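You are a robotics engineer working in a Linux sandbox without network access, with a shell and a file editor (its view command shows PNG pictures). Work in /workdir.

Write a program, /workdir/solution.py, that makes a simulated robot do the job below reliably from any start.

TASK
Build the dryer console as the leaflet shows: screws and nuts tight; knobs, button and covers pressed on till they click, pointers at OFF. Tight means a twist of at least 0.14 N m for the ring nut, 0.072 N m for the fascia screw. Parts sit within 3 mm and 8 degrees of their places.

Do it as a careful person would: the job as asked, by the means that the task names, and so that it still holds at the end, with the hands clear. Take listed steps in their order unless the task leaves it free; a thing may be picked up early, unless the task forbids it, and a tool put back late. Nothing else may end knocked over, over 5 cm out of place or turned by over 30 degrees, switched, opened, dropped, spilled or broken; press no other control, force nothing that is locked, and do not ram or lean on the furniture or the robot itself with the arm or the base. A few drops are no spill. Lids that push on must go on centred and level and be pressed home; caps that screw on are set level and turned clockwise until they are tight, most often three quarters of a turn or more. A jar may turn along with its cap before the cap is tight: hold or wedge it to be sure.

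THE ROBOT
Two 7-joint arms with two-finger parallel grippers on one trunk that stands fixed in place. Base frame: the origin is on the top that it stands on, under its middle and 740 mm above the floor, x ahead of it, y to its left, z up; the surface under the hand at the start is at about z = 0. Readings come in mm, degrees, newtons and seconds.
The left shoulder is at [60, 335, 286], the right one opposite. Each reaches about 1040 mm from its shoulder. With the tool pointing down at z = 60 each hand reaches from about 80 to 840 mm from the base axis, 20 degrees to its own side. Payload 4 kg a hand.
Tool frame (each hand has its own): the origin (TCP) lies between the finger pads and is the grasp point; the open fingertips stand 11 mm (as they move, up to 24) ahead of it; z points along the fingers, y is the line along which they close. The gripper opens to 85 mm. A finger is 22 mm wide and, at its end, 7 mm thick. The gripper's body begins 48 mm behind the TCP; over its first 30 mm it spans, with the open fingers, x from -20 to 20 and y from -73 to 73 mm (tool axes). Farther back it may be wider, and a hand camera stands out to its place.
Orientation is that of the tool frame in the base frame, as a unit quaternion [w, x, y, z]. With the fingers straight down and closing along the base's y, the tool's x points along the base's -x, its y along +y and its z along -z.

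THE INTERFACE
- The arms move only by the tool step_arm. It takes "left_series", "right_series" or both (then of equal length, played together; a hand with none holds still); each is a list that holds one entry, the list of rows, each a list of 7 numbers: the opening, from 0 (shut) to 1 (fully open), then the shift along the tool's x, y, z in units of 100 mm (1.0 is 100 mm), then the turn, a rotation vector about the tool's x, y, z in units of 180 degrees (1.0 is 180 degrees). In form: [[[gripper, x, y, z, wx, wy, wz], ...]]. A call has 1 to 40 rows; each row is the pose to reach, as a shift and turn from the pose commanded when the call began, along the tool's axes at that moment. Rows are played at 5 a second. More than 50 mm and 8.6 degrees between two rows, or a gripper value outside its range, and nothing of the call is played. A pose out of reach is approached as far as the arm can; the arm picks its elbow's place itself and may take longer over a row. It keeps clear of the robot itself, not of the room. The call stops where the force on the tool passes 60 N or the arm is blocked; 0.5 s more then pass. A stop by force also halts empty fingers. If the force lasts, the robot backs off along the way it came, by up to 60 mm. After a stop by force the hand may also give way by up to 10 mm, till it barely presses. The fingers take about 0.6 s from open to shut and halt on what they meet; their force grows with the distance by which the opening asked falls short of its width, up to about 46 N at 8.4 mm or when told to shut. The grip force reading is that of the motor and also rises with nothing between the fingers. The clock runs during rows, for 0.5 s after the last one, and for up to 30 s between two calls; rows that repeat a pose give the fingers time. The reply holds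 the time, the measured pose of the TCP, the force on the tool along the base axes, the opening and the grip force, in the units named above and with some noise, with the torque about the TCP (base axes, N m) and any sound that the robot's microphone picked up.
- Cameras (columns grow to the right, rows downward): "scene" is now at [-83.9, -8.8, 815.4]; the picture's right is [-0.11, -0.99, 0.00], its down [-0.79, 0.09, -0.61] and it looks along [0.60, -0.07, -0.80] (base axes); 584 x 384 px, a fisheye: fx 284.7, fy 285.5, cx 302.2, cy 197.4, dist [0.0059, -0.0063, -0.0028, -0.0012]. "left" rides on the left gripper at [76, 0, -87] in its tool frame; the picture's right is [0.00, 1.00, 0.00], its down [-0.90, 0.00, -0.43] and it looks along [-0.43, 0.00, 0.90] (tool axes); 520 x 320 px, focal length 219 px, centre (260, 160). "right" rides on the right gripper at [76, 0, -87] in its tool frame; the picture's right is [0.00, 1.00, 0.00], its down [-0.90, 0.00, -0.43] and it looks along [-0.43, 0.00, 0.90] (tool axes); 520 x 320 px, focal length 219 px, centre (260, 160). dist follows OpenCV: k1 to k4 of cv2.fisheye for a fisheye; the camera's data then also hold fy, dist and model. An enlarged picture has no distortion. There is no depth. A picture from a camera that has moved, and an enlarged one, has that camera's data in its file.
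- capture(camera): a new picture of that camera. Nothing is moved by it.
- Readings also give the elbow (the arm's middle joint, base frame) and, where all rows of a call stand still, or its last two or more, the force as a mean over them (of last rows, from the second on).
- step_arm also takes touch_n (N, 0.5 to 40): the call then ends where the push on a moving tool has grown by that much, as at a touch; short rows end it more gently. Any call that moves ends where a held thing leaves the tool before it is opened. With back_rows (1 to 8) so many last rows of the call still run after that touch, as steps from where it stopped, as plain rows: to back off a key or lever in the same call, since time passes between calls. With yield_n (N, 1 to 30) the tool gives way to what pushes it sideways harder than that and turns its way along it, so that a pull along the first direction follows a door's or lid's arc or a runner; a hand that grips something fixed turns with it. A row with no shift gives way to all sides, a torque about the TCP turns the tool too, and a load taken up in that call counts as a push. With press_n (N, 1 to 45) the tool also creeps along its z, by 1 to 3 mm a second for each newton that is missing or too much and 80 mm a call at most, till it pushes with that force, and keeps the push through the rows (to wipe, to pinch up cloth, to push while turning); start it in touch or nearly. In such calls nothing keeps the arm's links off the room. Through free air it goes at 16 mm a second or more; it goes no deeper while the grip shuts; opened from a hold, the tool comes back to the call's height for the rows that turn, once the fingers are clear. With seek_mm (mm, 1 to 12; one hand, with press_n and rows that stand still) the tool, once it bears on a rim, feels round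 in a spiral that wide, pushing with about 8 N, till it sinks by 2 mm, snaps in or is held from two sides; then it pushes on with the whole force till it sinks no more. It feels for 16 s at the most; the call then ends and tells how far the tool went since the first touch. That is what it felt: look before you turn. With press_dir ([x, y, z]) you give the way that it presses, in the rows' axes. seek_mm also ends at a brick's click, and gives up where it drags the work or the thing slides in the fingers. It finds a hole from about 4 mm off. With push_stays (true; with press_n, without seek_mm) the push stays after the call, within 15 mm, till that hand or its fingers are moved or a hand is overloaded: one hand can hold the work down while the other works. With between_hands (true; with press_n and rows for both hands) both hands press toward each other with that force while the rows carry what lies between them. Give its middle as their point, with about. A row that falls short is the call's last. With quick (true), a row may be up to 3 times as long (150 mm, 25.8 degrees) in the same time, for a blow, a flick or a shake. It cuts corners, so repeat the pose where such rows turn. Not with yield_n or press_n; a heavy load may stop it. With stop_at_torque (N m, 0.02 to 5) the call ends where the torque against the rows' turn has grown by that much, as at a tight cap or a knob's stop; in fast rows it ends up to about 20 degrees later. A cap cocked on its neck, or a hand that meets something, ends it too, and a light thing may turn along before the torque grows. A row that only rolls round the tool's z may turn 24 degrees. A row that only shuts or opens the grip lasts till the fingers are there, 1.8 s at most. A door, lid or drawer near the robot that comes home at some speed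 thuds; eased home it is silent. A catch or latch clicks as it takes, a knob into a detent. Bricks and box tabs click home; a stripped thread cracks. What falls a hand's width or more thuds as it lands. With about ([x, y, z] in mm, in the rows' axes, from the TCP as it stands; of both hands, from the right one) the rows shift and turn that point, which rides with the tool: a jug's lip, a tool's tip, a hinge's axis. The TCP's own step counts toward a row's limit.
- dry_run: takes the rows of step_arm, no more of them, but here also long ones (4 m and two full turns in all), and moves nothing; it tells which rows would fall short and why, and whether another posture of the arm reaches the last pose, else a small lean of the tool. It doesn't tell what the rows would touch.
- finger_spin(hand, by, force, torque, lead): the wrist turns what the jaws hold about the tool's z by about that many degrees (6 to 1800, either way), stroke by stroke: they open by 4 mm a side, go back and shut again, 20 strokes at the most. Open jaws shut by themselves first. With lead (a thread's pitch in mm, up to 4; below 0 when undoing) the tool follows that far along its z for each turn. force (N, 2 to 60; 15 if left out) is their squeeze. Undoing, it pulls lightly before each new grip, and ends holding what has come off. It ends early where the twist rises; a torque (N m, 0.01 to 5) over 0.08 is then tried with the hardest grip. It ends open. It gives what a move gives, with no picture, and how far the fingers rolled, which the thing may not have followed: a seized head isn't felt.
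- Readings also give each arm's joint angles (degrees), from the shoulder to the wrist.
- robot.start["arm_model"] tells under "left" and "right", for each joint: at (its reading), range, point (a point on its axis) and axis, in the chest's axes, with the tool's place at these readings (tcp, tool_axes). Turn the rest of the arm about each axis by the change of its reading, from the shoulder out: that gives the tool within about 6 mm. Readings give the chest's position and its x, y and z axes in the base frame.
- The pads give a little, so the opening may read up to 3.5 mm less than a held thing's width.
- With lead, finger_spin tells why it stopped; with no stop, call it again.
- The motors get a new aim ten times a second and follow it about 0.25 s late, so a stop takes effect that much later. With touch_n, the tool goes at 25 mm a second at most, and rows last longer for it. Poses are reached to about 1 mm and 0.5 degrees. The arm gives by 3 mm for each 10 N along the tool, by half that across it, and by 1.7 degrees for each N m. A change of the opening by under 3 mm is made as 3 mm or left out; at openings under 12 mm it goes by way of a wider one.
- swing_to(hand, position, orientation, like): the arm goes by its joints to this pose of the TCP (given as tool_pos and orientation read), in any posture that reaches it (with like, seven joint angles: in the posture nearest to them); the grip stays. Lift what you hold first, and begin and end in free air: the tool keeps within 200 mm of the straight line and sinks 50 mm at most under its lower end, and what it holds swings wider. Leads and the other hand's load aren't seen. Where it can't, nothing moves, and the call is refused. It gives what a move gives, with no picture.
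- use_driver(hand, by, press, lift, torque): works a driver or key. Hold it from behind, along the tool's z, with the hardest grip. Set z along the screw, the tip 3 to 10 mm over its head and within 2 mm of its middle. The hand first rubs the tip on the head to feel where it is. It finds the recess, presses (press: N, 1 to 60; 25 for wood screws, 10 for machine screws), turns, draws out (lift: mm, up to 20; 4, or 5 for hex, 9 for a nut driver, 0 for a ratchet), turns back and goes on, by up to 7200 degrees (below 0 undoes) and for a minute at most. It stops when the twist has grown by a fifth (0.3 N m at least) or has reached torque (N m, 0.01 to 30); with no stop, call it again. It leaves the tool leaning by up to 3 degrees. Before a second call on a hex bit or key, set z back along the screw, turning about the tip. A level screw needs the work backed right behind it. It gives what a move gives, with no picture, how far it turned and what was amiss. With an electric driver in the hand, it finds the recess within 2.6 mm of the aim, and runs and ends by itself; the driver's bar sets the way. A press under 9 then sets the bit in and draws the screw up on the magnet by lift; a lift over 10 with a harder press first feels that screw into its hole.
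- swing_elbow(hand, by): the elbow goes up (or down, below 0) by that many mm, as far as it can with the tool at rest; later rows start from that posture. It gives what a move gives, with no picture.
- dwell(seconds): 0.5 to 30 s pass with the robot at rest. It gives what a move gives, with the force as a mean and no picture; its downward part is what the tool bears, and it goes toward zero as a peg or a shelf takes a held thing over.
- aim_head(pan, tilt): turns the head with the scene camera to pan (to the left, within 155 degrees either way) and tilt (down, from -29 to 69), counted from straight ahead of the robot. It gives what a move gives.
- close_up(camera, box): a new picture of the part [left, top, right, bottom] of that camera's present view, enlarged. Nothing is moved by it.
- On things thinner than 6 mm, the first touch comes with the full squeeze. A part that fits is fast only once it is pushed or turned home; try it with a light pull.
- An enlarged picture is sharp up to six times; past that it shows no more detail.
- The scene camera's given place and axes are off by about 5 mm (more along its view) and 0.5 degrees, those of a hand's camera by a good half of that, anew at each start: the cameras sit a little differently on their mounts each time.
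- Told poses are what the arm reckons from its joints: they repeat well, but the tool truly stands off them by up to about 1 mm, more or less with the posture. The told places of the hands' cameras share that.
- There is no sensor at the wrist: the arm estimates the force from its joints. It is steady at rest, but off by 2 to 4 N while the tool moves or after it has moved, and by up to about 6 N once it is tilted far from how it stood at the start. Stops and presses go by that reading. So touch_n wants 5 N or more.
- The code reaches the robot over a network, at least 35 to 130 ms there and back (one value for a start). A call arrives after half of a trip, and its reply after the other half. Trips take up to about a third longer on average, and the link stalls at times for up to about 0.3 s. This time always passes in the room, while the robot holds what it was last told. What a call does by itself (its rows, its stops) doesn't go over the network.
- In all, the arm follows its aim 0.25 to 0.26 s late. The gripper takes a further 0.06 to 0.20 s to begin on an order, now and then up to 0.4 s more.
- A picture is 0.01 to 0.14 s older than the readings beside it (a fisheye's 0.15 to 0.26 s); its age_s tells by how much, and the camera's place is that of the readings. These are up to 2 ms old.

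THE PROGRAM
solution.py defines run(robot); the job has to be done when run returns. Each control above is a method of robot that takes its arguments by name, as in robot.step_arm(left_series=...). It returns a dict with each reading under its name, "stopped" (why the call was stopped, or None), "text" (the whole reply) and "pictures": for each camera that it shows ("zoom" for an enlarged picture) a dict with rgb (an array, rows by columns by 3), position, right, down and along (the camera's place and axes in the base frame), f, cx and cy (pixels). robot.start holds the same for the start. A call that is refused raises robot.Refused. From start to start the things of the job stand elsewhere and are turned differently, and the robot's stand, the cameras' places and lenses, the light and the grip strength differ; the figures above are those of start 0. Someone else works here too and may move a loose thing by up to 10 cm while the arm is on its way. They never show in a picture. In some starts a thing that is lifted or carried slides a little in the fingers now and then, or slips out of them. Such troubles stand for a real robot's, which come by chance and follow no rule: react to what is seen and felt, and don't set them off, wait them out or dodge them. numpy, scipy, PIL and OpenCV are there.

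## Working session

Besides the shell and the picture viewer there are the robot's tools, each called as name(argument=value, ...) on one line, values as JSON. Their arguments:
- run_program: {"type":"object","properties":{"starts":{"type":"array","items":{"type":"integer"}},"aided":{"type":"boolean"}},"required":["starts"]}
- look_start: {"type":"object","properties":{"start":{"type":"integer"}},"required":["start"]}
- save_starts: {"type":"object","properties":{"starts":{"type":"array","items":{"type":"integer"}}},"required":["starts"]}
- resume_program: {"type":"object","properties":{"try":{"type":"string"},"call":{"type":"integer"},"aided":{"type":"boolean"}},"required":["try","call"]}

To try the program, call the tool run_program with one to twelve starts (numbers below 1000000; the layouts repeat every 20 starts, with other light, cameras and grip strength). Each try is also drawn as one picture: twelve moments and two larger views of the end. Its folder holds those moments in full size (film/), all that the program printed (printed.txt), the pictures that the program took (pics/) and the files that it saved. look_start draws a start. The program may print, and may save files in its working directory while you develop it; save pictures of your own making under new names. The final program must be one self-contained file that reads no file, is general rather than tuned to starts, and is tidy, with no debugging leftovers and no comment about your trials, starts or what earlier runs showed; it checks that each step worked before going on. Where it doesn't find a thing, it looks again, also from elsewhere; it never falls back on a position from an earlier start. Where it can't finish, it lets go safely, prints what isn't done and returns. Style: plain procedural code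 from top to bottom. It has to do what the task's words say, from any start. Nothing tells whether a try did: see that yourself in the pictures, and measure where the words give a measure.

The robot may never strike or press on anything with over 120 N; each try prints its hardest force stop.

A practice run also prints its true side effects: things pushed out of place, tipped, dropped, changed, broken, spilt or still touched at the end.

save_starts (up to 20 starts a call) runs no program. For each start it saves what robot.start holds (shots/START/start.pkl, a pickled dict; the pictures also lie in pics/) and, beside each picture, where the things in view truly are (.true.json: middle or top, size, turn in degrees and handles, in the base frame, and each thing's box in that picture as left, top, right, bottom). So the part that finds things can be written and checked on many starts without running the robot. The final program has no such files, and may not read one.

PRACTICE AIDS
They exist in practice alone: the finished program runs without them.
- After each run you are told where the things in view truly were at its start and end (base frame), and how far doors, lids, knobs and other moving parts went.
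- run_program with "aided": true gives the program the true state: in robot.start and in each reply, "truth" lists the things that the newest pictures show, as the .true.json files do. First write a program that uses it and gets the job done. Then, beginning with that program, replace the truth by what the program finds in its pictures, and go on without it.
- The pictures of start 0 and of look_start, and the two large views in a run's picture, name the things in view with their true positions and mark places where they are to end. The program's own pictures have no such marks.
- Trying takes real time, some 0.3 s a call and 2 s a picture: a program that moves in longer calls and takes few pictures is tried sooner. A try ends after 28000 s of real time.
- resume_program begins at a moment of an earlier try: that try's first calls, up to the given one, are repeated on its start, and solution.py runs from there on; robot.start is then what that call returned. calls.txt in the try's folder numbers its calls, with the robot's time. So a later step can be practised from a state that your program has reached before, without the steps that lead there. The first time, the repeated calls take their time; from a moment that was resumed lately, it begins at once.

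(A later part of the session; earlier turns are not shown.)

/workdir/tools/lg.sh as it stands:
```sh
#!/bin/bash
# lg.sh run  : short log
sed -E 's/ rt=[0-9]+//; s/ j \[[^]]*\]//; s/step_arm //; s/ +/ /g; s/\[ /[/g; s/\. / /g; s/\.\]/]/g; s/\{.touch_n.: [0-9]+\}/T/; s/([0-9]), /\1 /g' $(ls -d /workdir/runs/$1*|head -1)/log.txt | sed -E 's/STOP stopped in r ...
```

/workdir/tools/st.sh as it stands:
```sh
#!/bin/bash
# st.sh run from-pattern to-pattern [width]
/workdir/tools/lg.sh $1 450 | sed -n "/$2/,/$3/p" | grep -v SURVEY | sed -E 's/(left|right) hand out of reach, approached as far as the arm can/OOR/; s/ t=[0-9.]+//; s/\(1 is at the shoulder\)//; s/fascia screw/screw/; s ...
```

```bash
cd /workdir && cat src/d_vision.py
```

```text
# ---------------------------------------------------------------- pictures

def camera_pose(picture):
    u, _, v = np.linalg.svd(np.c_[picture["right"], picture["down"], picture["along"]])
    pose = shift(*picture["position"])
    pose[:3, :3] = u @ v
    return pose


def make_view(picture, hand):
    """A picture with the measured pose of its camera; covers lists what stands in the way."""
    pose = camera_pose(picture) @ inverse(MOUNT[hand]["told"])
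    return dict(rgb=picture["rgb"], f=picture["f"], centre=np.array([picture["cx"], picture["cy"]]), tool=pose,
                camera=pose @ MOUNT[hand]["true"], covers=[(pose, solid(gripper_blocks(opening(hand))))],
                image=cv2.GaussianBlur(np.sqrt(picture["rgb"].astype(np.float32) + 6) * 16, (0, 0), .8), fields={})


def snap(robot, hand, target, zoom):
    """A picture from a hand's camera, enlarged round a point in the room."""
    point = carry(inverse(tool(hand) @ MOUNT[hand]["true"]), target)
    size, half = MOUNT[hand]["size"], MOUNT[hand]["size"] / 2 / zoom
    middle = np.clip(point[:2] / max(point[2], 1) * MOUNT[hand]["f"] + size / 2, half, size - half)
    reply = robot.close_up(camera=hand, box=np.r_[middle - half, middle + half].round().tolist())
    return make_view(reply["pictures"]["zoom"], hand)


def panorama(robot, hand):
    """The camera's whole view at twice its size: four enlarged quarters, each given the whole view's exposure."""
    whole = robot.capture(camera=hand)["pictures"][hand]["rgb"].astype(np.float32)
    w, h = (MOUNT[hand]["size"] / 2).astype(int).tolist()
    rgb, tiles = np.zeros((4 * h, 4 * w, 3), np.uint8), []
    for x, y in ((0, 0), (w, 0), (0, h), (w, h)):
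        tiles.append(robot.close_up(camera=hand, box=[x, y, x + w, y + h])["pictures"]["zoom"])
        small, quarter = cv2.resize(tiles[-1]["rgb"], (w, h), interpolation=cv2.INTER_AREA), whole[y:y + h, x:x + w]
        unclipped = np.maximum(small, quarter).max(2) <= max(240, np.percentile(np.maximum(small, quarter), 30))
        gain = np.median((quarter[unclipped] + 1) / (small[unclipped] + 1.), axis=0)
        rgb[2 * y:2 * y + 2 * h, 2 * x:2 * x + 2 * w] = np.clip(tiles[-1]["rgb"] * gain, 0, 255)
    return make_view(dict(tiles[0], rgb=rgb), hand)


def project(view, points):
    seen = carry(inverse(view["camera"]), points)
    return seen[..., :2] / np.maximum(seen[..., 2:], 1) * view["f"] + view["centre"]


def sample(image, pixels, kind=cv2.INTER_LINEAR):
    return cv2.remap(image, (pixels - .5).astype(np.float32), None, kind)


def scale_at(view, pose):
    """Pixels for each mm."""
    return view["f"] / max(carry(inverse(view["camera"]), pose[:3, 3])[2], 60)


def hidden(points, eye, shape, inset=.4):
    ray = eye - points
    ray[abs(ray) < 1e-9] = 1e-9
    result = np.zeros(len(points), bool)
    for block in shape["blocks"]:
        a, b = (np.array(block[0::2]) + inset - points) / ray, (np.array(block[1::2]) - inset - points) / ray
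        result |= np.maximum(np.minimum(a, b).max(1), 0) < np.minimum(np.maximum(a, b).min(1), 1)
    for x, y, r, z0, z1 in shape["drums"]:
        span = np.sort(np.clip((np.array([z0 + inset, z1 - inset]) - points[:, 2:]) / ray[:, 2:], 0, 1))
        offset = points[:, :2] - [x, y]
        nearest = np.clip(-(offset * ray[:, :2]).sum(1) / (ray[:, :2] ** 2).sum(1), span[:, 0], span[:, 1])
        result |= (span[:, 1] > span[:, 0]) & (np.linalg.norm(offset + nearest[:, None] * ray[:, :2], axis=1) < r - inset)
    return result


def in_sight(view, points, border=5):
    pixels = project(view, points)
    result = (pixels > border).all(1) & (pixels < np.array(view["rgb"].shape[1::-1]) - border).all(1)
    for pose, shape in view["covers"]:
        back = inverse(pose @ shape["rest"])
        result &= ~hidden(carry(back, points), carry(back, view["camera"][:3, 3]), shape, -.3)
    return result


def outline(shape, eye):
    """The edges of a shape that face an eye, with the flanks of its drums."""
    edges = [shape["edges"]]
    for x, y, r, z0, z1 in shape["drums"]:
        spread = np.arccos(min(r / np.hypot(eye[0] - x, eye[1] - y), 1.))
        for a in np.arctan2(eye[1] - y, eye[0] - x) + np.array([-spread, spread]):
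            foot = np.array([x + r * np.cos(a), y + r * np.sin(a), 0])
            edges.append(line(foot + [0, 0, z0], foot + [0, 0, z1], min(2., r / 3), .6))
    edges = np.vstack(edges)
    return edges[~hidden(edges[:, :3], eye, shape)]


def visible_edges(view, shape, pose):
    """Points of the shape that the view shows, with their pixels and the edges' normals there."""
    edges = outline(shape, carry(inverse(pose @ shape["rest"]), view["camera"][:3, 3]))
    edges = np.c_[carry(shape["rest"], edges[:, :3]), edges[:, 3:] @ shape["rest"][:3, :3].T]
    edges = edges[in_sight(view, carry(pose, edges[:, :3]))]
    pixels = project(view, carry(pose, edges[:, :3]))
    along = project(view, carry(pose, edges[:, :3] + .1 * edges[:, 3:])) - pixels
    along /= np.linalg.norm(along, axis=1, keepdims=True) + 1e-12
    return edges[:, :3], pixels, along[:, ::-1] * [-1, 1]


def doubled(normals):
    return np.stack([normals[..., 0] ** 2 - normals[..., 1] ** 2, 2 * normals[..., 0] * normals[..., 1]], -1)


def edge_field(image):
    """Thin edges, each pixel a vector of up to unit length at twice the angle of the edge's normal."""
    gx, gy = (cv2.Sobel(image, cv2.CV_32F, *order, scale=1 / 8) for order in ((1, 0), (0, 1)))
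    field = np.dstack([(gx * gx - gy * gy).sum(2), 2 * (gx * gy).sum(2)])
    power = np.linalg.norm(field, axis=2) + 1e-6
    angle = np.arctan2(field[..., 1], field[..., 0]) / 2
    grid, normal = np.dstack(np.indices(power.shape)[::-1]) + .5, np.dstack([np.cos(angle), np.sin(angle)])
    crest = (power >= sample(power, grid + normal)) & (power > sample(power, grid - normal))
    return field * (crest * np.clip((np.sqrt(power) - 1.5) / 4, 0, 1) / power)[..., None].astype(np.float32)


def spread(field, blur):
    return cv2.GaussianBlur(field, (0, 0), blur) * np.float32(2.5 * blur)


def field_of(view, blur):
    fields = view["fields"]
    if 0 not in fields:
        fields[0] = edge_field(view["image"])
    if blur not in fields:
        fields[blur] = spread(fields[0], blur)
    return fields[blur]


# ---------------------------------------------------------------- fitting shapes to pictures

def match(view, shape, pose):
    """The share of a shape's visible edges that the picture bears out, 0 to 1; those across the others must agree too."""
    _, pixels, normals = visible_edges(view, shape, pose)
    if len(pixels) < 15:
        return 0.
    blur = float(np.clip(np.round(.4 * scale_at(view, pose), 1), 1., 2.))
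    directions = doubled(normals)
    agreement = np.clip((sample(field_of(view, blur), pixels[None])[0] * directions).sum(1), 0, 1)
    alike = directions[::4] @ directions.T
    across = agreement[alike[(alike > .9).sum(1).argmax()] < .5]
    return float(min(agreement.mean(), 1.7 * across.sum() / max(len(across), 6)))


def explore(sights, pose, sigma, count=900, blurs=(1., .6, .4)):
    """The best of many poses that are drawn round the given one, sigma being their spread."""
    best, width = np.zeros(6), np.array(sigma, float)
    for blur_mm in blurs:
        trials = best + np.vstack([np.zeros(6), RANDOM.normal(size=(count, 6)) * width])
        turns = Rotation.from_rotvec(trials[:, 3:], degrees=True).as_matrix()
        score = -.002 * ((trials / sigma) ** 2).sum(1)
        for view, shape in sights:
            points, _, normals = visible_edges(view, shape, pose @ as_pose(best))
            if len(points) < 15:
                continue
            chosen = RANDOM.permutation(len(points))[:250]
            pixels = project(view, carry(pose, points[chosen] @ turns.transpose(0, 2, 1) + trials[:, None, :3]))
            blur = float(max(1., np.round(blur_mm * scale_at(view, pose @ shift(*points.mean(0))))))
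            agreement = (sample(field_of(view, blur), pixels) * doubled(normals[chosen])).sum(2)
            score += np.clip(agreement, -.3, 1).mean(1) / len(sights)
        best, width, count = trials[score.argmax()], width * .35, 900
    return pose @ as_pose(best)


def nearest_edges(view, pixels, normals, reach):
    """How far along each normal the picture has an edge, and how sure that is."""
    steps = np.arange(-np.ceil(reach) - 1, np.ceil(reach) + 1.1, .5)
    across = pixels[:, None] + steps[:, None] * normals[:, None]
    profile = sum(sample(view["image"], across + side * normals[:, None, ::-1] * [1, -1], cv2.INTER_CUBIC)
                  for side in (-1.5, 0, 1.5)) / 3
    slope = np.linalg.norm(profile[:, 2:] - profile[:, :-2], axis=2)
    before, here, after = slope[:, :-2], slope[:, 1:-1], slope[:, 2:]
    peaks = here * ((here >= after) & (here > before))
    index = np.arange(len(pixels)), (np.sqrt(peaks) * np.exp(-(steps[2:-2] / reach) ** 2)).argmax(1)
    bend = np.minimum(before[index] - 2 * here[index] + after[index], -1e-6)
    return steps[2:-2][index[1]] + np.clip(.25 * (before - after)[index] / bend, -.5, .5), np.clip((peaks[index] - 2) / 6, 0, 1)


def refine(sights, pose, prior, sigma, reaches=(1.2, .8, .5, .5), noise=.3):
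    """Least squares on the edges of (view, shape) pairs, with a pull toward the prior pose."""
    nudges = [as_pose(.01 * row) for row in np.eye(6)]
    for reach in reaches:
        slopes, errors, weights, limits = [np.zeros((0, 6))], [[]], [[]], [[]]
        for view, shape in sights:
            points, pixels, normals = visible_edges(view, shape, pose)
            if len(points) < 8:
                continue
            scale = scale_at(view, pose @ shift(*points.mean(0)))
            reach_px = max(reach * scale, 1.5)
            offsets, sure = nearest_edges(view, pixels, normals, reach_px)
            moved = [((project(view, carry(pose @ nudge, points)) - pixels) * normals).sum(1) for nudge in nudges]
            slopes.append(np.transpose(moved) / .01 / scale)
            errors.append(offsets / scale)
            weights.append(sure / noise ** 2)
            limits.append(np.full(len(points), .35 * reach_px / scale))
        slopes, errors, weights, limits = map(np.concatenate, (slopes, errors, weights, limits))
        pull, drift, change = np.array(sigma, float) ** -2, as_vector(inverse(prior) @ pose), np.zeros(6)
        for _ in range(6):
            trust = weights / (1 + ((errors - slopes @ change) / limits) ** 2)
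            change = np.linalg.solve(slopes.T @ (slopes * trust[:, None]) + np.diag(pull), slopes.T @ (trust * errors) - pull * drift)
        pose = pose @ as_pose(change)
    return pose


def fit(view, shape, prior, sigma, axes=None):
    """The pose of a shape that stands near the prior one, and how well it matches; sigma is along and about the axes."""
    axes = prior if axes is None else axes
    offset = inverse(axes) @ prior
    sights = [(view, shape | dict(rest=offset @ shape["rest"]))]
    blurs = (1., .6, .4) if max(sigma[:3]) < 3.5 else (2.5, 1.5, 1., .6, .4)
    pose = refine(sights, explore(sights, axes, sigma, 300 * len(blurs), blurs), axes, sigma)
    return pose @ offset, match(*sights[0], pose)


def match_of(result):
    return result[1]


def finger_sight(robot, hand, width, zoom):
    """A picture of the fingertips, and their outline in the frame of the camera as it is told."""
    width = set_grip(robot, hand, width, 2) if abs(width - opening(hand)) > 1 else opening(hand)
    view = snap(robot, hand, carry(tool(hand), [0, 0, tip_length(width) - 8]), zoom)
    view.update(camera=np.eye(4), covers=[])
    edges, back = finger_shape(width)["edges"], inverse(MOUNT[hand]["told"])
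    return view, make_shape([np.c_[carry(back, edges[:, :3]), edges[:, 3:] @ back[:3, :3].T]])


def fit_fingers(sights):
    """The error in a camera's mounting, and how well the fingers' outline then matches."""
    results = []
    for depth in (-7, 0, 7):
        error = explore(sights, shift(z=depth), [2.5, 2.5, 3.5, .01, .01, .01], 6000, (.5, .3, .2))
        error = refine(sights, error, np.eye(4), [2, 2, 4, .3, .3, .3], (.6, .5, .3, .2, .2), .1)
        results.append((error, min(match(view, shape, error) for view, shape in sights)))
    return max(results, key=match_of)


def mount_as_told(robot, hand):
    picture = robot.start["pictures"][hand]
    told = inverse(tool(hand)) @ camera_pose(picture)
    told[:3, :3] = (turn(y=-25.5) @ turn(z=90))[:3, :3]
    MOUNT[hand] = dict(told=told, true=told, f=picture["f"], size=np.array(picture["rgb"].shape[1::-1], float))


def calibrate(robot, hand):
    """Measures how the camera sits on its hand, from the outline of the hand's own fingers."""
    for attempt in range(4):
        error, quality = fit_fingers([finger_sight(robot, hand, 85, 2.6), finger_sight(robot, hand, 30, 5.)])
        if quality > .55:
            MOUNT[hand]["true"] = MOUNT[hand]["told"] @ inverse(error)
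            return
        move(robot, hand, shift(x=40) @ tool(hand) @ turn(z=20))
    raise Trouble(f"the {hand} camera doesn't show its fingers")
```

```bash
cd /workdir && cat src/e_search.py src/f_world.py src/z_dev.py
```

```text
# ---------------------------------------------------------------- finding things

# Bounds on red over green, blue over green, and brightness over that of the whole picture.
COLOURS = {"white": (.9, 1.22, .78, 1.08, 1.05, 9), "blue": (0, .97, 1.12, 9, 0, 9), "green": (0, .95, 0, .86, 0, 9),
           "orange": (1.2, 1.9, 0, .78, .7, 9), "red": (1.7, 99, .5, 1.3, 0, 9), "dark": (.85, 1.28, .76, 1.2, 0, .85),
           "grey": (.88, 1.22, .78, 1.12, .65, 9), "cream": (.97, 1.26, .7, .97, .9, 9)}


def coloured(rgb, colour, light=None):
    r, g, b = np.moveaxis(rgb.astype(np.float32) + 1, -1, 0)
    low, high = COLOURS[colour][0::2], COLOURS[colour][1::2]
    values = [r / g, b / g] + ([(r + g + b) / 3 / light] if light else [])
    return np.all([(value > lo) & (value < hi) for value, lo, hi in zip(values, low, high)], axis=0)


def light_of(view):
    return float(np.median(view["rgb"][:int(.6 * len(view["rgb"]))], axis=(0, 1)).mean())


def colour_share(view, shape, pose, light=None):
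    dabs = carry(pose, shape["dabs"])
    shown = in_sight(view, dabs)
    right = coloured(sample(view["rgb"], project(view, dabs)[None]), shape["colour"], light)[0] & shown
    return right.sum() / max(shown.sum() if shape["size"] > 100 else len(dabs), 1)


def on_plane(view, pixels, z):
    rays = np.c_[(np.array(pixels, float) - view["centre"]) / view["f"], np.ones(len(pixels))] @ view["camera"][:3, :3].T
    eye = view["camera"][:3, 3]
    return eye + rays * ((z - eye[2]) / np.minimum(rays[:, 2], -.2))[:, None]


def from_above(view, z, cell):
    """What the view shows of the level z, as a map: its points, colours and edges, and where it is seen."""
    key = z, cell, len(view["covers"])
    if key not in view["fields"]:
        h, w = view["rgb"].shape[:2]
        corners = on_plane(view, [(0, 0), (w, 0), (0, h), (w, h)], z)[:, :2]
        low, high = np.maximum(corners.min(0), WORK_AREA[0]), np.minimum(corners.max(0), WORK_AREA[1])
        x, y = np.meshgrid(*(np.arange(a, max(b, a + 9 * cell), cell) for a, b in zip(low, high)))
        points = np.dstack([x, y, np.full_like(x, z)])
        coarse = points[1::3, 1::3]
        seen = in_sight(view, coarse.reshape(-1, 3), 2).reshape(coarse.shape[:2]).astype(np.uint8)
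        seen = cv2.erode(cv2.resize(seen, x.shape[::-1], interpolation=cv2.INTER_NEAREST), np.ones((3, 3)))
        pixels, density = project(view, points), cell * scale_at(view, shift(*points.mean((0, 1))))
        image = cv2.GaussianBlur(view["image"], (0, 0), .35 * density) if density > 1.5 else view["image"]
        field = spread(edge_field(sample(image, pixels)) * seen[..., None], 1.1)
        view["fields"][key] = points, sample(view["rgb"], pixels), field, seen > 0
    return view["fields"][key]


def stamp(points, values, cell, radius):
    """Points with their values, laid into a square kernel."""
    kernel = np.zeros((2 * radius + 1, 2 * radius + 1), np.float32)
    column, row = (np.round(points[:, :2] / cell).astype(int) + radius).T
    np.add.at(kernel, (row, column), values / len(points))
    return kernel


def anywhere(_):
    return True


def candidates(view, shape, foot, count, where):
    """The level poses at which a shape's edges and colour best fit the view; where tells which places count."""
    cell = shape["cell"]
    points, rgb, field, seen = from_above(view, foot + shape["face"], cell)
    edges = shape["edges"][(abs(shape["edges"][:, 2] - shape["face"]) < 3) & (abs(shape["edges"][:, 5]) < .5)]
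    radius = int(shape["size"] / cell) + 3
    paint = (coloured(rgb, shape["colour"], light_of(view)) & seen).astype(np.float32) if shape["colour"] else None
    if paint is not None and cv2.blur(paint, (7, 7)).max() < .4:
        return []
    best, best_yaw = np.full(points.shape[:2], -1., np.float32), np.zeros(points.shape[:2])
    for yaw in np.arange(0, max(shape["period"], 1), np.degrees(1.6 * cell / shape["size"])) if shape["period"] else [0.]:
        places, normals = carry(turn(z=yaw), edges[:, :3]), -doubled(carry(turn(z=yaw), edges[:, 3:]))
        score = sum(cv2.filter2D(field[..., i], -1, stamp(places, normals[:, i], cell, radius), borderType=cv2.BORDER_CONSTANT)
                    for i in (0, 1))
        if paint is not None:
            dabs = stamp(carry(turn(z=yaw), shape["dabs"]), np.ones(len(shape["dabs"])), cell, radius)
            score *= .2 + .8 * cv2.filter2D(paint, -1, dabs, borderType=cv2.BORDER_CONSTANT)
        best_yaw[score > best] = yaw
        best = np.maximum(best, score)
    best *= where(points)
    poses = []
    while len(poses) < count and best.max() > .12:
        row, column = np.unravel_index(best.argmax(), best.shape)
        poses.append(upright([*points[row, column, :2], foot], 90 + wrap(best_yaw[row, column] - 90, shape["period"] or 1)))
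        cv2.circle(best, (int(column), int(row)), int(min(shape["size"] / 2, 12) / cell), -1., -1)
    return poses


def tab_share(view, name, pose):
    """How much of a switch's brass key tab shows where the pose puts it."""
    dabs = np.array([(x, TAB_Y[name] + y, 16.3) for x in (-4, 0, 4) for y in (0, 1.5)])
    shown = ~hidden(dabs, carry(inverse(pose), view["camera"][:3, 3]), SHAPES[name]) & in_sight(view, carry(pose, dabs))
    r, g, b = sample(view["rgb"], project(view, carry(pose, dabs))[None])[0].T + 1.
    return float(np.where(shown, (b < .55 * g) & (r > g) & (r < 1.8 * g), .35).mean())


def pointer_angle(view, pose):
    """The angle from a knob's y to the white bar on its top."""
    angles, radii = np.meshgrid(np.radians(np.arange(360.)), np.arange(5, 12.5, .5))
    spots = np.dstack([-radii * np.sin(angles), radii * np.cos(angles), 26 + 0 * radii])
    light = np.median(sample(view["image"], project(view, carry(pose, spots))).sum(2), axis=0)
    near = abs(wrap(np.arange(360.) - light.argmax())) < 25
    weights = np.maximum(light - (light.max() + np.median(light)) / 2, 0) * near
    return np.degrees(np.angle(weights @ np.exp(1j * angles[0])))


def fit_part(view, name, prior, sigma, axes=None):
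    """Like fit, with the part's tab or pointer turned to where the picture shows it."""
    pose, quality = fit(view, SHAPES[name], prior, sigma, axes)
    if name in TAB_Y:
        turns = np.arange(0, 360, SHAPES[name]["period"])
        pose = max((pose @ turn(z=yaw) for yaw in turns), key=lambda turned: tab_share(view, name, turned))
    if name == "control knob":
        pose = pose @ turn(z=pointer_angle(view, pose))
    return pose, quality


def search(view, name, foot, count, where=anywhere):
    """All upright things of a name that the view shows, as (pose, match) and the best first."""
    shape, found = SHAPES[name], []
    for guess in candidates(view, shape, foot, count, where):
        turns = (0, 180) if name in KEYED and shape["size"] > 100 else (0,)
        pose, quality = max((fit_part(view, name, guess @ turn(z=yaw), shape["play"]) for yaw in turns), key=match_of)
        if quality > .45 and (not shape["colour"] or colour_share(view, shape, pose, light_of(view)) > .5):
            found.append((pose, quality))
    return sorted(found, key=match_of, reverse=True)


def search_leaflet(view):
    """The leaflet's stand, found by the left corner of its white foot; the outermost fit comes first."""
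    points, rgb, _, seen = from_above(view, 5., 2.5)
    paper = (rgb[..., 2] > 1.35 * np.median(rgb[..., 2][seen])) & seen
    _, labels, stats, _ = cv2.connectedComponentsWithStats(cv2.morphologyEx(paper.astype(np.uint8), cv2.MORPH_OPEN, np.ones((2, 2))))
    found = []
    for label in 1 + np.argsort(-stats[1:, cv2.CC_STAT_AREA])[:5]:
        spots = points[labels == label]
        corner = spots[(spots @ [1, .6, 0]).argmax()] * [1, 1, 0]
        for yaw in range(70, 111, 10):
            found.append(fit(view, SHAPES["leaflet"], upright(corner, yaw), [4, 4, .5, .3, .1, 4]))
    return sorted((result for result in found if result[1] > .75), key=lambda result: -result[0][:3, 3] @ [1, .6, 0])


def specks(view, z, count, where=anywhere):
    """The places where something of a screw's size stands out from what is round it."""
    points, rgb, _, seen = from_above(view, z, 1.)
    ground = cv2.medianBlur(rgb, 21)
    bare = seen & (ground[..., 0] > .9 * ground[..., 1]) & (ground.mean(2) > .4 * light_of(view))
    contrast = np.linalg.norm(np.sqrt(rgb.astype(np.float32)) - np.sqrt(ground.astype(np.float32)), axis=2)
    contrast = cv2.GaussianBlur(contrast * cv2.erode(bare.astype(np.uint8), np.ones((3, 3))), (0, 0), 2.5)
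    steps = ring(13, 0, step=3.)[:13, :2].round().astype(int)
    lines = [np.minimum(np.roll(contrast, step, (0, 1)), np.roll(contrast, -step, (0, 1))) for step in steps]
    score = (contrast - 1.3 * np.max(lines, axis=0)) * where(points)
    places = []
    while len(places) < count and score.max() > .5:
        row, column = np.unravel_index(score.argmax(), score.shape)
        places.append(points[row, column])
        cv2.circle(score, (int(column), int(row)), 9, 0., -1)
    return places


def screw_outline(view, pose, z, cell, radius):
    """A map round a screw's middle of the distance from its outline, as the camera throws that on the level z."""
    mask, middle = np.zeros((2 * radius + 1, 2 * radius + 1), np.uint8), carry(pose, [0, 0, 8])[:2]
    for rings in (((1.6, 0), (2.4, 1.3), (2.4, 10.7)), ((4.45, 10.7), (4.45, 13.7), (3.5, 14.8))):
        points = np.vstack([ring(r, height, step=1.)[:, :3] for r, height in rings])
        spots = (on_plane(view, project(view, carry(pose, points)), z)[:, :2] - middle) / cell + radius
        cv2.fillConvexPoly(mask, cv2.convexHull(np.round(spots * 16).astype(np.int32)), 1, shift=4)
    distance = cv2.distanceTransform(1 - mask, cv2.DIST_L2, 5) - cv2.distanceTransform(mask, cv2.DIST_L2, 5)
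    return cv2.GaussianBlur(distance + .5, (0, 0), 1) * cell


def fit_lying_screw(view, point, level, pull):
    """The pose and match of a screw that lies near a point; each mm away from that counts against it by pull."""
    cell, radius, z = .3, 45, level + 3.7
    x, y = np.meshgrid(*(middle + np.arange(-95, 96) * cell for middle in point[:2]))
    points = np.dstack([x, y, np.full_like(x, z)])
    blur = max(.7, .6 * cell * scale_at(view, shift(*point)))
    logs = np.log(sample(cv2.GaussianBlur(view["rgb"].astype(np.float32), (0, 0), blur), project(view, points)) + 12)
    light, tint = logs.mean(2), cv2.GaussianBlur(logs[..., 0] - logs[..., 2], (0, 0), 1)

    # Steel is speckled, or greyer than the ground.
    ground = np.median(tint[35:-35, 35:-35])
    speckle = np.clip((np.sqrt(abs(cv2.cornerMinEigenVal(light, 5))) - .015) / .04, 0, 1)
    steel = np.clip((ground - tint - .04) / .08, speckle, 1) * (tint > min(-.15, ground - .2)) * (tint < max(.45, ground - .1))
    field, results = spread(edge_field(logs * 40), .8), []
    for yaw in range(0, 360, 6):
        distance = screw_outline(view, upright([*point[:2], level], yaw) @ shift(x=-4) @ LYING_SCREW, z, cell, radius)
        inside, outside, rim = distance < 0, (distance > .8) & (distance < 3.5), abs(distance) < .2
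        normals = np.dstack(np.gradient(distance)[::-1])
        normals = doubled(normals / (np.linalg.norm(normals, axis=2, keepdims=True) + 1e-9)) * rim[..., None] / rim.sum()
        score = sum(cv2.matchTemplate(image.astype(np.float32), kernel.astype(np.float32), cv2.TM_CCORR)
                    for image, kernel in ((steel, inside / inside.sum() - outside / outside.sum()), (field, 1.5 * normals)))
        score -= pull * np.hypot(x - point[0], y - point[1])[radius:-radius, radius:-radius]
        corner = np.unravel_index(score.argmax(), score.shape)
        pose = upright([*points[corner[0] + radius, corner[1] + radius, :2], level], yaw) @ shift(x=-4) @ LYING_SCREW
        results.append((pose, score.max(), *(tuple((np.argwhere(region) + corner).T) for region in (distance < -.6, outside))))

    # Unlike print and the corners of things, a screw lies by itself and has grey glints.
    pose, score, inside, outside = max(results, key=match_of)
    glints = tint[inside][light[inside] >= np.percentile(light[inside], 80)].mean()
    score += .6 * speckle[inside].mean() - steel[outside].mean() - 4 * max(0, glints - ground + (.08 if level > TRAY_Z else -.06))
    return pose, float(.42 * score)
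# ---------------------------------------------------------------- what stands where

def things(but=None):
    """Pose and shape of all that has been seen."""
    return [(pose, SHAPES[name]) for name, pose in PLACE.items()] + \
           [(part["pose"], SHAPES[part["name"]]) for part in LOOSE if part is not but and part["match"] > .55]


def add_to_housing(name, seat):
    """From now on the part counts as a piece of the housing; the fascia's edges do once its screws hold it."""
    housing, part, (x, y, z) = SHAPES["housing"], SHAPES[name], seat[:3, 3]
    FITTED.append((name, seat))
    WANTED[name] -= 1
    housing["blocks"] += [np.add(block, [x, x, y, y, z, z]) for block in part["blocks"]]
    housing["drums"] += [np.add(drum, [x, y, 0, z, z]) for drum in part["drums"]]
    housing["edges"] = np.vstack([housing["edges"], part["edges"] + [x, y, z, 0, 0, 0]])
    if name == "fascia":
        housing["edges"] = housing["edges"][(abs(housing["edges"][:, :3]) > [222, 29, FASCIA_Z]).any(1)]
    if name == "fascia screw" and not WANTED[name]:
        housing["edges"] = np.vstack([housing["edges"], SHAPES["fascia"]["edges"] + [0, 0, RIM_Z, 0, 0, 0]])


def lies_on(name, point, hx, hy):
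    return name in PLACE and (abs(carry(inverse(PLACE[name]), point)[..., :2]) < [hx, hy]).all(-1)


def on_console(point):
    return lies_on("housing", point, 230, 36)


def level_at(point):
    """The height of the surface under a point."""
    if on_console(point):
        return RIM_Z if WANTED["fascia"] else FASCIA_Z
    return TRAY_Z if any(lies_on(tray, point, *SHAPES[tray]["extent"]) for tray in TRAYS.values()) else 0.


def clearance(points, obstacles):
    """How far the nearest of the points stays from the obstacles, 20 mm at most."""
    least = 20.
    for pose, shape in obstacles:
        local = carry(inverse(pose @ shape["rest"]), points)
        local = local[np.linalg.norm(local[:, :2], axis=1) < 1.5 * shape["size"] + 20]
        if not len(local):
            continue
        for block in shape["blocks"]:
            least = min(least, np.maximum(block[0::2] - local, local - block[1::2]).max(1).min())
        for x, y, r, _, top in shape["drums"]:
            least = min(least, np.maximum(np.linalg.norm(local[:, :2] - [x, y], axis=1) - r, local[:, 2] - top).min())
    return least


def middle_of(name, pose):
    return carry(pose, [0, 0, SHAPES[name]["face"] * .6])


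def remember(name, pose, quality):
    """Notes a loose part, unless something that matches better stands in its place."""
    rivals = [part for part in LOOSE if np.linalg.norm(middle_of(part["name"], part["pose"]) - middle_of(name, pose))
              < min(SHAPES[name]["size"], SHAPES[part["name"]]["size"], 25) * .8 + 2]
    if all(part["name"] == name or part["match"] < quality for part in rivals):
        for part in rivals:
            forget(part)
        LOOSE.append(dict(name=name, pose=pose, match=quality))


def forget(part):
    LOOSE[:] = [other for other in LOOSE if other is not part]


def set_fixture(name, pose):
    """Notes where a large thing stands; what lies on the housing goes along with it."""
    for part in LOOSE if name == "housing" else []:
        if on_console(part["pose"][:3, 3]):
            part["pose"] = pose @ inverse(PLACE[name]) @ part["pose"]
    PLACE[name] = pose


def levelled(pose, z):
    return upright([*pose[:2, 3], z], yaw_of(pose))


def settled(name, pose):
    """A pose made level, and put on what the part stands on if it is about that high."""
    level = level_at(pose[:3, 3])
    level = REST_Z if name == "fascia" and level < RIM_Z else level
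    return levelled(pose, level if abs(pose[2, 3] - level) < 3.5 else pose[2, 3])


def note_fixture(view, name):
    """Checks that a large thing is still where it was, or else searches the view for it."""
    if name in PLACE and fit(view, SHAPES[name], PLACE[name], [2, 2, 1, .2, .2, .4])[1] > .45:
        return
    for pose, quality in search_leaflet(view) if name == "leaflet" else search(view, name, 0., 2):
        side = carry(inverse(PLACE["housing"]), pose[:3, 3])[0] if "housing" in PLACE else 0
        if quality > .5 and {TRAYS["left"]: side > 0, TRAYS["right"]: side < 0}.get(name, True):
            return set_fixture(name, levelled(pose, 0.))


def note_parts(view):
    """Searches the table and the trays in a wide view for the parts that are still wanted."""
    fixtures = [(pose, SHAPES[name]) for name, pose in PLACE.items()]
    if "housing" in PLACE:
        fixtures.append((PLACE["housing"], SHAPES["housing"] | solid([(-230, 230, -36, 36, 0, FASCIA_Z)])))
    view = view | dict(covers=view["covers"] + fixtures)
    for name, count in WANTED.items():
        if count and name != "fascia screw":
            for pose, quality in search(view, name, REST_Z if name == "fascia" else TRAY_Z, count + 2)[::-1]:
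                if name != "fascia" and tilt_of(pose) < 2.5:
                    pose = levelled(pose, level_at(pose[:3, 3]))
                if clearance(carry(pose, SHAPES[name]["dabs"]), fixtures) > -2 and not on_console(pose[:3, 3]):
                    remember(name, pose, quality)
    for pose, quality in search(view, "post", TRAY_Z, 6):
        if lies_on("knob tray", pose[:3, 3], *SHAPES["knob tray"]["extent"]):
            remember("post", pose, quality)


def note_strays(view, name):
    """Searches the console in a wide view for a part that has been left on it."""
    view = view | dict(covers=view["covers"] + [(PLACE["housing"], SHAPES["housing"])])
    feet = {SEAT_Z[name] + HANDLING[name][key] for key in ("stop", "mouth")} | {FLOOR_Z if WANTED["fascia"] else FASCIA_Z}
    for pose, quality in sorted((found for foot in feet for found in search(view, name, foot, 4, on_console)), key=match_of):
        if quality > .55 and not any(other == name and apart(PLACE["housing"] @ seat, pose) < 18 for other, seat in FITTED):
            remember(name, pose, quality)


def promise(part):
    """How well a part matched, with more for one on the console or a tray and less for each attempt that failed there."""
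    failures = sum(name == part["name"] and apart(pose, part["pose"]) < 20 for name, pose in FAILED)
    level = level_at(part["pose"][:3, 3])
    return part["match"] + (.1 * (level > 0) + .3 * (level > TRAY_Z) if part["match"] > .55 else -.2) - .14 * failures


def note_screws(robot, hand, view):
    """Looks closely at the specks in a wide view, and after a mishap all over the console, till the screws are found."""
    others = [(pose, shape) for pose, shape in things() if shape is not SHAPES["fascia screw"]]
    view = view | dict(covers=view["covers"] + others)
    points = specks(view, TRAY_Z, 12)
    if FAILED:
        patches = carry(PLACE["housing"], list(product(range(-216, 217, 27), (-17, 17), [FASCIA_Z + 3])))
        points += [point for point in patches[in_sight(view, patches)] if apart(shift(*point), view["camera"]) < 190]
    for point in points:
        if sum(part["name"] == "fascia screw" and min(part["match"], promise(part)) > .6 for part in LOOSE) >= WANTED["fascia screw"]:
            break
        close = snap(robot, hand, point, 6.)
        close["covers"] += others
        pose, quality = fit(close, SHAPES["post"], upright(point, 0), [5, 5, .1, .01, .01, .01])
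        if quality > .6 and not on_console(point):
            remember("post", pose, quality)
            continue
        pose, quality = fit_lying_screw(close, point, level_at(point), .003)
        if quality > (.4 if on_console(point) else .47) and in_sight(close, carry(pose, [[0, 0, 5], [0, 0, SCREW_HEAD]])).all():
            remember("fascia screw", pose, quality)


# ================================================================ development only
import pickle as _pickle, time as _time, sys as _sys, traceback as _tb
np.set_printoptions(precision=2, suppress=True, linewidth=170)
_LOG = open("log.txt", "a")
_R = [None]
def say(*a):
    print(*a, file=_LOG, flush=True)
class Logged:
    def __init__(self, robot):
        self._r, self.start, self.Refused, self.n, self.t0, self.t = robot, robot.start, robot.Refused, 0, _time.time(), 0
        _R[0] = self
    def __getattr__(self, name):
        def call(**k):
            self.n += 1
            try:
                r = getattr(self._r, name)(**k)
            except self.Refused as e:
                say(self.n, name, "REFUSED", e); raise
            h = k.get("hand") or k.get("camera") or ("left" if "left_series" in k else "right")
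            opt = {a: b for a, b in k.items() if not a.endswith("_series") and a not in ("hand", "position", "orientation", "like", "camera")}
            f = _sys._getframe(1); who = []
            while f and len(who) < 2:
                if f.f_code.co_name not in ("play", "move", "call", "set_grip", "<lambda>", "snap", "look", "_w"): who.append(f.f_code.co_name)
                f = f.f_back
            if h + "_tool_pos" in r:
                _pickle.dump((self.n, name, h, k, {a: b for a, b in r.items() if a not in ("pictures", "truth")}), open("moves.pkl", "ab"))
                self.t = r['time']
                extra = [f"{a}:{b}" for a, b in r.items() if not a.startswith(("left_", "right_", "chest", "head pan")) and "joints allow" not in a and a not in ("text", "time", "stopped", "truth", "pictures") and not a.startswith("stopped")]
                say(self.n, f"t={r['time']} rt={_time.time() - self.t0:.0f}", "<".join(who), name, h[0], len(k[h + "_series"][0]) if h + "_series" in k else "", opt or "", r[h + "_tool_pos"], "F", r[h + "_force"], "w", r[h + "_grip_width"], r[h + "_finger_force"], "j", [round(j) for j in r[h + "_joint angles"]], ("STOP " + r["stopped"][:150]) if r["stopped"] else "", *extra)
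            return r
        return call
def keep(name, thing):
    def strip(t):
        if isinstance(t, dict): return {k: strip(v) for k, v in t.items() if k not in ("image", "fields", "drawn")}
        if isinstance(t, (list, tuple)): return type(t)(strip(v) for v in t)
        return t
    _pickle.dump(strip(thing), open(name + ".pkl", "wb"))
_NAMES = {id(s): n for n, s in SHAPES.items()}
_fit0, _count = fit, [0]
def fit(view, shape, prior, sigma, axes=None):
    pose, q = _fit0(view, shape, prior, sigma, axes)
    who = _sys._getframe(1).f_code.co_name
    if view["rgb"].shape[1] < 600 and who != "fit_lying_screw":
        _tag(view)
        name = _NAMES.get(id(shape), "?")
        a = prior if axes is None else axes
        say("   fit", view["tag"], name, f"q={q:.2f}", as_vector(pose).round(1), "d", as_vector(inverse(a) @ pose @ inverse(prior) @ a).round(1), "W" * (max(sigma[:3]) > 3))
        colour = (0, 255, 255) if max(sigma[:3]) > 3 else (255, 0, 0)
        for p in visible_edges(view, shape, pose)[1]:
            cv2.circle(view["drawn"], tuple(int(x) for x in ((p - .5) * 16).round()), 8, colour, -1, cv2.LINE_AA, 4)
        cv2.imwrite(view["tag"] + ".jpg", view["drawn"][..., ::-1])
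        view["fits"].append((name, prior, sigma, axes, pose, q, list(view["covers"]), shape if name == "housing" else None))
        keep(view["tag"], view)
    return pose, q
def _tag(view):
    if "tag" not in view:
        _count[0] += 1; view["tag"] = f"v{_count[0]:03d}"; view["drawn"] = view["rgb"].copy(); view["fits"] = []
        cv2.putText(view["drawn"], str(_count[0]), (4, 22), 0, .8, (255, 255, 0), 2)
_fls0 = fit_lying_screw
def fit_lying_screw(view, point, level, doubt):
    pose, q = _fls0(view, point, level, doubt); _tag(view)
    say("   speck", view["tag"], point.round(0), f"q={q:.2f}", as_vector(pose).round(1))
    for p in visible_edges(view, SHAPES["fascia screw"], pose)[1]:
        cv2.circle(view["drawn"], tuple(int(x) for x in ((p - .5) * 16).round()), 8, (255, 0, 0), -1, cv2.LINE_AA, 4)
    cv2.imwrite(view["tag"] + ".jpg", view["drawn"][..., ::-1]); view["point"] = point; view["level"] = level; keep(view["tag"], view)
    return pose, q
_pan0, _pans = panorama, [0]
def panorama(robot, hand):
    v = _pan0(robot, hand); _pans[0] += 1
    keep(f"p{_pans[0]:02d}", v); cv2.imwrite(f"p{_pans[0]:02d}.jpg", v["rgb"][..., ::-1]); return v
_survey0 = survey
def survey(robot, hand, x, y, **k):
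    _survey0(robot, hand, x, y, **k)
    say(f"   SURVEY p{_pans[0]:02d}", {k[:7]: as_vector(p)[[0, 1, 5]].round(0).tolist() for k, p in PLACE.items()}, [(p["name"][:9], *p["pose"][:2, 3].round().astype(int).tolist(), round(p["match"], 2)) for p in LOOSE])
_plan0 = plan
def plan(part, seat, whim):
    t = _time.process_time(); w = _plan0(part, seat, whim)
    if w is None: return say("   plan NONE")
    say("   plan", w["hand"], "w", w["span"], "lean", w["lean"], "hand", hand_terms(w["hand"], part["pose"] @ inverse(w["held"])).round(0), "target", as_vector(w["target"]).round(0), f"{_time.process_time() - t:.1f}s"); return w
_back0 = back_off
def back_off(robot):
    e = _sys.exc_info()[1]
    if e: say("!! MISHAP", e)
    _back0(robot)
_install0 = install
def _state():
    return dict(MOUNT=MOUNT, PLACE=PLACE, LOOSE=LOOSE, WANTED=WANTED, GRIP=GRIP, LOST=LOST, READINGS=READINGS, call=_R[0].n)
def install(robot, name, seat):
    k = [i for i, s in enumerate(STEPS) if s[1] is seat][0]
    keep(f"s{k:02d}", _state())
    say(f"== step {k} {name} call {_R[0].n} t={_R[0].t}")
    _install0(robot, name, seat)
def resume(robot, path, k, last=99):
    import glob
    robot = Logged(robot)
    s = _pickle.load(open(glob.glob(f"/workdir/runs/{path}*/s{k:02d}.pkl")[0], "rb"))
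    MOUNT.update(s["MOUNT"]); PLACE.update(s["PLACE"]); LOOSE[:] = s["LOOSE"]; GRIP.update(s["GRIP"]); READINGS.update(s["READINGS"]); robot.n = s["call"]
    WANTED.update(s["WANTED"])
    for name, seat in STEPS[:k]:
        add_to_housing(name, seat)
    WANTED.update(s["WANTED"])
    try:
        for name, seat in STEPS[k:last]: install(robot, name, seat)
    except Exception: say(_tb.format_exc()); print(_tb.format_exc()[-300:])
    back_off(robot)
_run0 = run
def run(robot):
    try: _run0(Logged(robot))
    except Exception: say(_tb.format_exc()); raise
```

```bash
cd /workdir && tools/st.sh 033_start32 "== step 8" "== step 9" 190 | grep -v -E "speck|post q" | head -90
```

```text
== step 8 screw call 234
 plan left w 26.5 lean 0 hand [386 132 25 99 0 -0] target [146 0 40 0 -76 0] 0.3s
235 travel<approach l 13 [385.1 131.0 70.2] F [0.6 -0.3 0.7] w 25.9 0.1 
 plan left w 26.5 lean 0 hand [387 131 29 99 0 -0] target [146 0 40 0 -76 0] 0.3s
237 take l 1 [388.0 132.5 47.9] F [0.3 -0.3 1.9] w 25.9 0.1 
238 feel_down<take l 1 T [387.4 130.8 35.7] F [0.6 -0.7 2.4] w 25.9 0.3 TOUCH 
!! MISHAP the fingers came down on something
239 back_off<back_off l 2 [386.8 130.9 114.9] F [0.7 -1.5 1.3] w 25.9 0.1 
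240 back_off<back_off r 1 [571.4 -427.3 115.7] F [-2.3 -0.2 -1.2] w 18.4 0.0 
 plan left w 26.5 lean 0 hand [387 131 29 99 0 -0] target [146 0 40 0 -76 0] 0.3s
241 travel<approach l 1 [387.8 131.2 73.6] F [0.9 -0.1 0.1] w 25.9 0.1 
 plan right w 20.5 lean 0 hand [393 136 29 225 0 0] target [146 0 40 0 -76 0] 0.3s
243 travel<travel l 13 [471.0 537.5 239.1] F [1.0 -1.1 1.0] w 25.9 0.2 
244 travel<approach r 16 [394.2 135.7 74.0] F [-2.2 0.1 0.8] w 21.6 0.1 
 plan right w 20.5 lean 0 hand [393 136 29 225 0 0] target [146 0 40 0 -76 0] 0.3s
246 take r 1 [392.9 135.4 48.7] F [-3.0 1.8 -1.0] w 21.6 0.0 
247 feel_down<take r 1 T [393.0 136.5 27.9] F [-4.0 -0.7 4.8] w 19.3 0.0 
248 take r 1 [393.3 136.8 27.9] F [-4.2 1.1 4.0] w 4.0 34.6 
249 take r 2 [392.0 137.5 27.8] F [-5.1 2.7 3.4] w 21.2 0.4 
!! MISHAP the fingers didn't close on it
250 back_off<back_off r 2 [392.8 136.3 113.0] F [-1.9 0.4 -0.4] w 20.9 0.1 
 plan right w 20.5 lean 0 hand [393 136 29 225 0 0] target [146 0 40 0 -76 0] 0.3s
251 travel<approach r 1 [392.8 135.8 73.6] F [-2.2 0.5 -0.1] w 20.9 0.0 
 plan NONE
253 travel<travel r 15 [469.8 -400.3 240.9] F [-1.2 -0.9 -1.7] w 20.9 0.1 
254 travel<drag_clear l 12 [388.9 129.4 84.3] F [1.3 -1.1 0.3] w 15.1 0.2 
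256 drag_clear<approach l 3 [387.6 128.3 49.5] F [0.8 -0.3 1.1] w 0.0 30.2 
257 feel_down<drag_clear l 1 T [388.6 128.7 36.5] F [1.0 -1.9 2.7] w 0.0 29.2 TOUCH 
258 drag_clear<approach l 8 [404.7 147.6 34.4] F [0.4 -1.9 0.2] w 0.0 29.1 
259 drag_clear<approach l 3 [404.1 147.4 41.1] F [-0.2 -0.1 -0.4] w 0.0 29.8 
260 drag_clear<approach l 1 [404.6 148.3 86.0] F [1.6 -1.5 0.0] w 20.0 0.0 
!! MISHAP it isn't where it was
262 back_off<back_off l 1 [404.5 147.9 115.5] F [2.7 -0.8 -0.3] w 20.0 0.1 
263 travel<overview l 13 [363.8 150.6 309.1] F [1.1 1.0 -0.3] w 85.1 0.1 
283 travel<overview r 5 [519.7 -329.3 309.9] F [-1.8 1.5 -1.6] w 85.1 0.0 
323 travel<overview r 8 [590.3 -541.3 249.8] F [-2.3 0.6 -0.4] w 85.1 0.1 
346 travel<overview l 4 [339.7 99.2 309.7] F [0.5 -0.4 0.6] w 85.1 0.0 
369 travel<overview l 8 [560.4 130.5 250.2] F [0.4 -0.9 0.7] w 85.1 0.1 
389 travel<overview l 8 [379.6 -19.5 310.9] F [0.1 -1.0 2.4] w 85.1 0.0 
422 travel<travel l 12 [470.8 400.4 238.8] F [1.2 -0.8 1.6] w 85.1 0.0 
423 travel<overview r 11 [598.4 -149.4 249.8] F [-2.3 -0.3 -0.4] w 85.1 0.1 
458 travel<overview l 7 [620.6 269.4 250.1] F [0.7 -1.0 0.8] w 85.1 0.0 
476 travel<overview r 13 [419.6 -580.1 310.7] F [-2.1 0.0 -1.5] w 85.1 0.0 
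497 travel<overview l 8 [378.9 240.5 309.4] F [0.5 -0.4 0.5] w 85.1 0.0 
515 travel<overview r 7 [560.3 -680.8 250.4] F [-2.5 0.6 1.3] w 85.1 0.1 
 plan NONE
533 travel<travel l 9 [470.6 531.7 239.8] F [0.1 -1.1 0.7] w 85.1 0.2 
534 travel<drag_clear r 21 [386.5 132.2 83.3] F [-2.0 -1.5 0.3] w 14.8 0.0 
536 drag_clear<approach r 3 [389.3 131.6 48.9] F [-2.8 -0.3 0.8] w 0.0 31.5 
537 feel_down<drag_clear r 1 T [389.2 133.1 35.7] F [-2.7 0.4 0.9] w 0.0 31.6 TOUCH 
538 drag_clear<approach r 8 [407.9 148.8 34.3] F [-2.4 -0.9 0.5] w 0.0 31.2 
539 drag_clear<approach r 3 [407.9 148.4 40.1] F [-2.1 -0.5 0.0] w 0.0 30.9 
540 drag_clear<approach r 1 [407.6 148.7 85.7] F [-3.1 -0.2 1.0] w 20.0 0.1 
!! MISHAP it isn't where it was
542 back_off<back_off r 1 [407.5 148.9 114.6] F [-3.5 -0.8 -1.2] w 20.0 0.1 
543 travel<travel r 15 [469.0 -399.1 242.6] F [-2.7 0.1 -0.1] w 20.0 0.0 
544 travel<overview l 11 [365.2 147.8 311.0] F [0.1 -0.5 0.5] w 85.1 0.0 
564 travel<overview r 5 [519.4 -330.4 310.0] F [-2.5 -1.7 -0.5] w 85.1 0.0 
604 travel<overview r 8 [589.8 -539.4 251.6] F [-2.0 -0.6 -1.6] w 85.1 0.0 
627 travel<overview l 4 [339.5 99.9 309.6] F [0.6 1.0 0.6] w 85.1 0.1 
650 travel<overview l 8 [560.1 129.6 248.3] F [0.4 -1.3 -1.9] w 85.1 0.1 
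670 travel<overview l 8 [378.8 -20.6 310.7] F [1.3 -1.5 1.0] w 85.1 0.0 
703 travel<travel l 12 [468.6 401.1 240.0] F [0.6 -1.5 0.3] w 85.1 0.0 
704 travel<overview r 11 [601.2 -150.9 251.3] F [-3.0 -0.9 -0.3] w 85.1 0.1 
739 travel<overview l 7 [619.9 269.9 249.3] F [-0.2 -0.8 -0.7] w 85.1 0.1 
757 travel<overview r 13 [420.0 -579.5 311.0] F [-1.4 0.9 -0.2] w 85.1 0.0 
778 travel<overview l 8 [380.5 239.4 310.5] F [0.9 -1.3 0.2] w 85.1 0.1 
796 travel<overview r 7 [560.5 -679.4 248.4] F [-2.5 1.3 -1.5] w 85.1 0.1 
 plan right w 26.5 lean 0 hand [562 -228 63 156 -0 -0] target [146 0 40 0 -76 0] 0.3s
814 travel<approach r 13 [560.9 -228.1 107.9] F [-2.8 0.1 -0.9] w 26.8 0.1 
 fit v464 housing q=0.79 [535.7 -217.2 -0.6 -0.1 -0.1 99.7] d [0.1 1 -0.5 -0.1 -0 0.2] 
 plan right w 26.5 lean 0 hand [562 -229 63 156 -0 -0] target [146 0 40 0 -76 0] 0.3s
816 take r 1 [562.1 -228.4 82.6] F [-2.6 -0.1 0.9] w 26.8 0.0 
817 feel_down<take r 1 T [561.2 -228.0 61.7] F [-3.2 -0.8 2.3] w 26.8 0.2 
818 take r 1 [562.3 -229.4 61.9] F [-2.6 -2.5 3.5] w 0.0 29.0 
819 take r 2 [562.1 -229.3 61.9] F [-2.8 -1.3 -0.6] w 26.8 0.0 
!! MISHAP the fingers didn't close on it
820 back_off<back_off r 2 [561.2 -229.4 111.5] F [-1.6 -0.3 0.5] w 26.8 0.0 
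 plan right w 26.5 lean 0 hand [562 -229 63 141 -0 -0] target [146 0 40 0 -76 0] 0.3s
821 travel<approach r 2 [561.7 -228.3 108.7] F [-3.2 -0.2 1.3] w 26.8 0.1 
 fit v465 housing q=0.73 [535.8 -217.1 -0.9 -0.2 -0.2 99.6] d [0.1 0.1 -0.8 -0.2 -0 -0.1] 
 plan left w 14.7 lean -8 hand [561 -218 64 276 -8 -1] target [212 0 28 0 0 -40] 0.0s
823 travel<travel r 12 [470.4 -611.3 240.7] F [-1.9 0.3 -1.7] w 26.8 0.1 
824 travel<approach l 16 [561.0 -210.9 107.5] F [-0.3 -0.1 1.1] w 14.8 0.2 
 fit v466 housing q=0.70 [535.7 -217.3 -0.4 0 0 99.6] d [-0.2 0.1 -0.4 0 0 0 ] 
!! MISHAP it isn't where it was
826 back_off<back_off l 1 [560.9 -210.6 114.3] F [0.5 -0.6 0.2] w 14.8 0.1 
827 travel<travel l 16 [469.7 399.2 242.2] F [1.2 -0.7 1.2] w 14.8 0.1 
828 travel<overview r 11 [522.9 -228.9 310.4] F [-1.2 -0.2 0.9] w 85.1 0.0 
873 travel<overview r 5 [520.4 -330.5 309.7] F [-3.0 0.3 -0.1] w 85.1 0.0 
```

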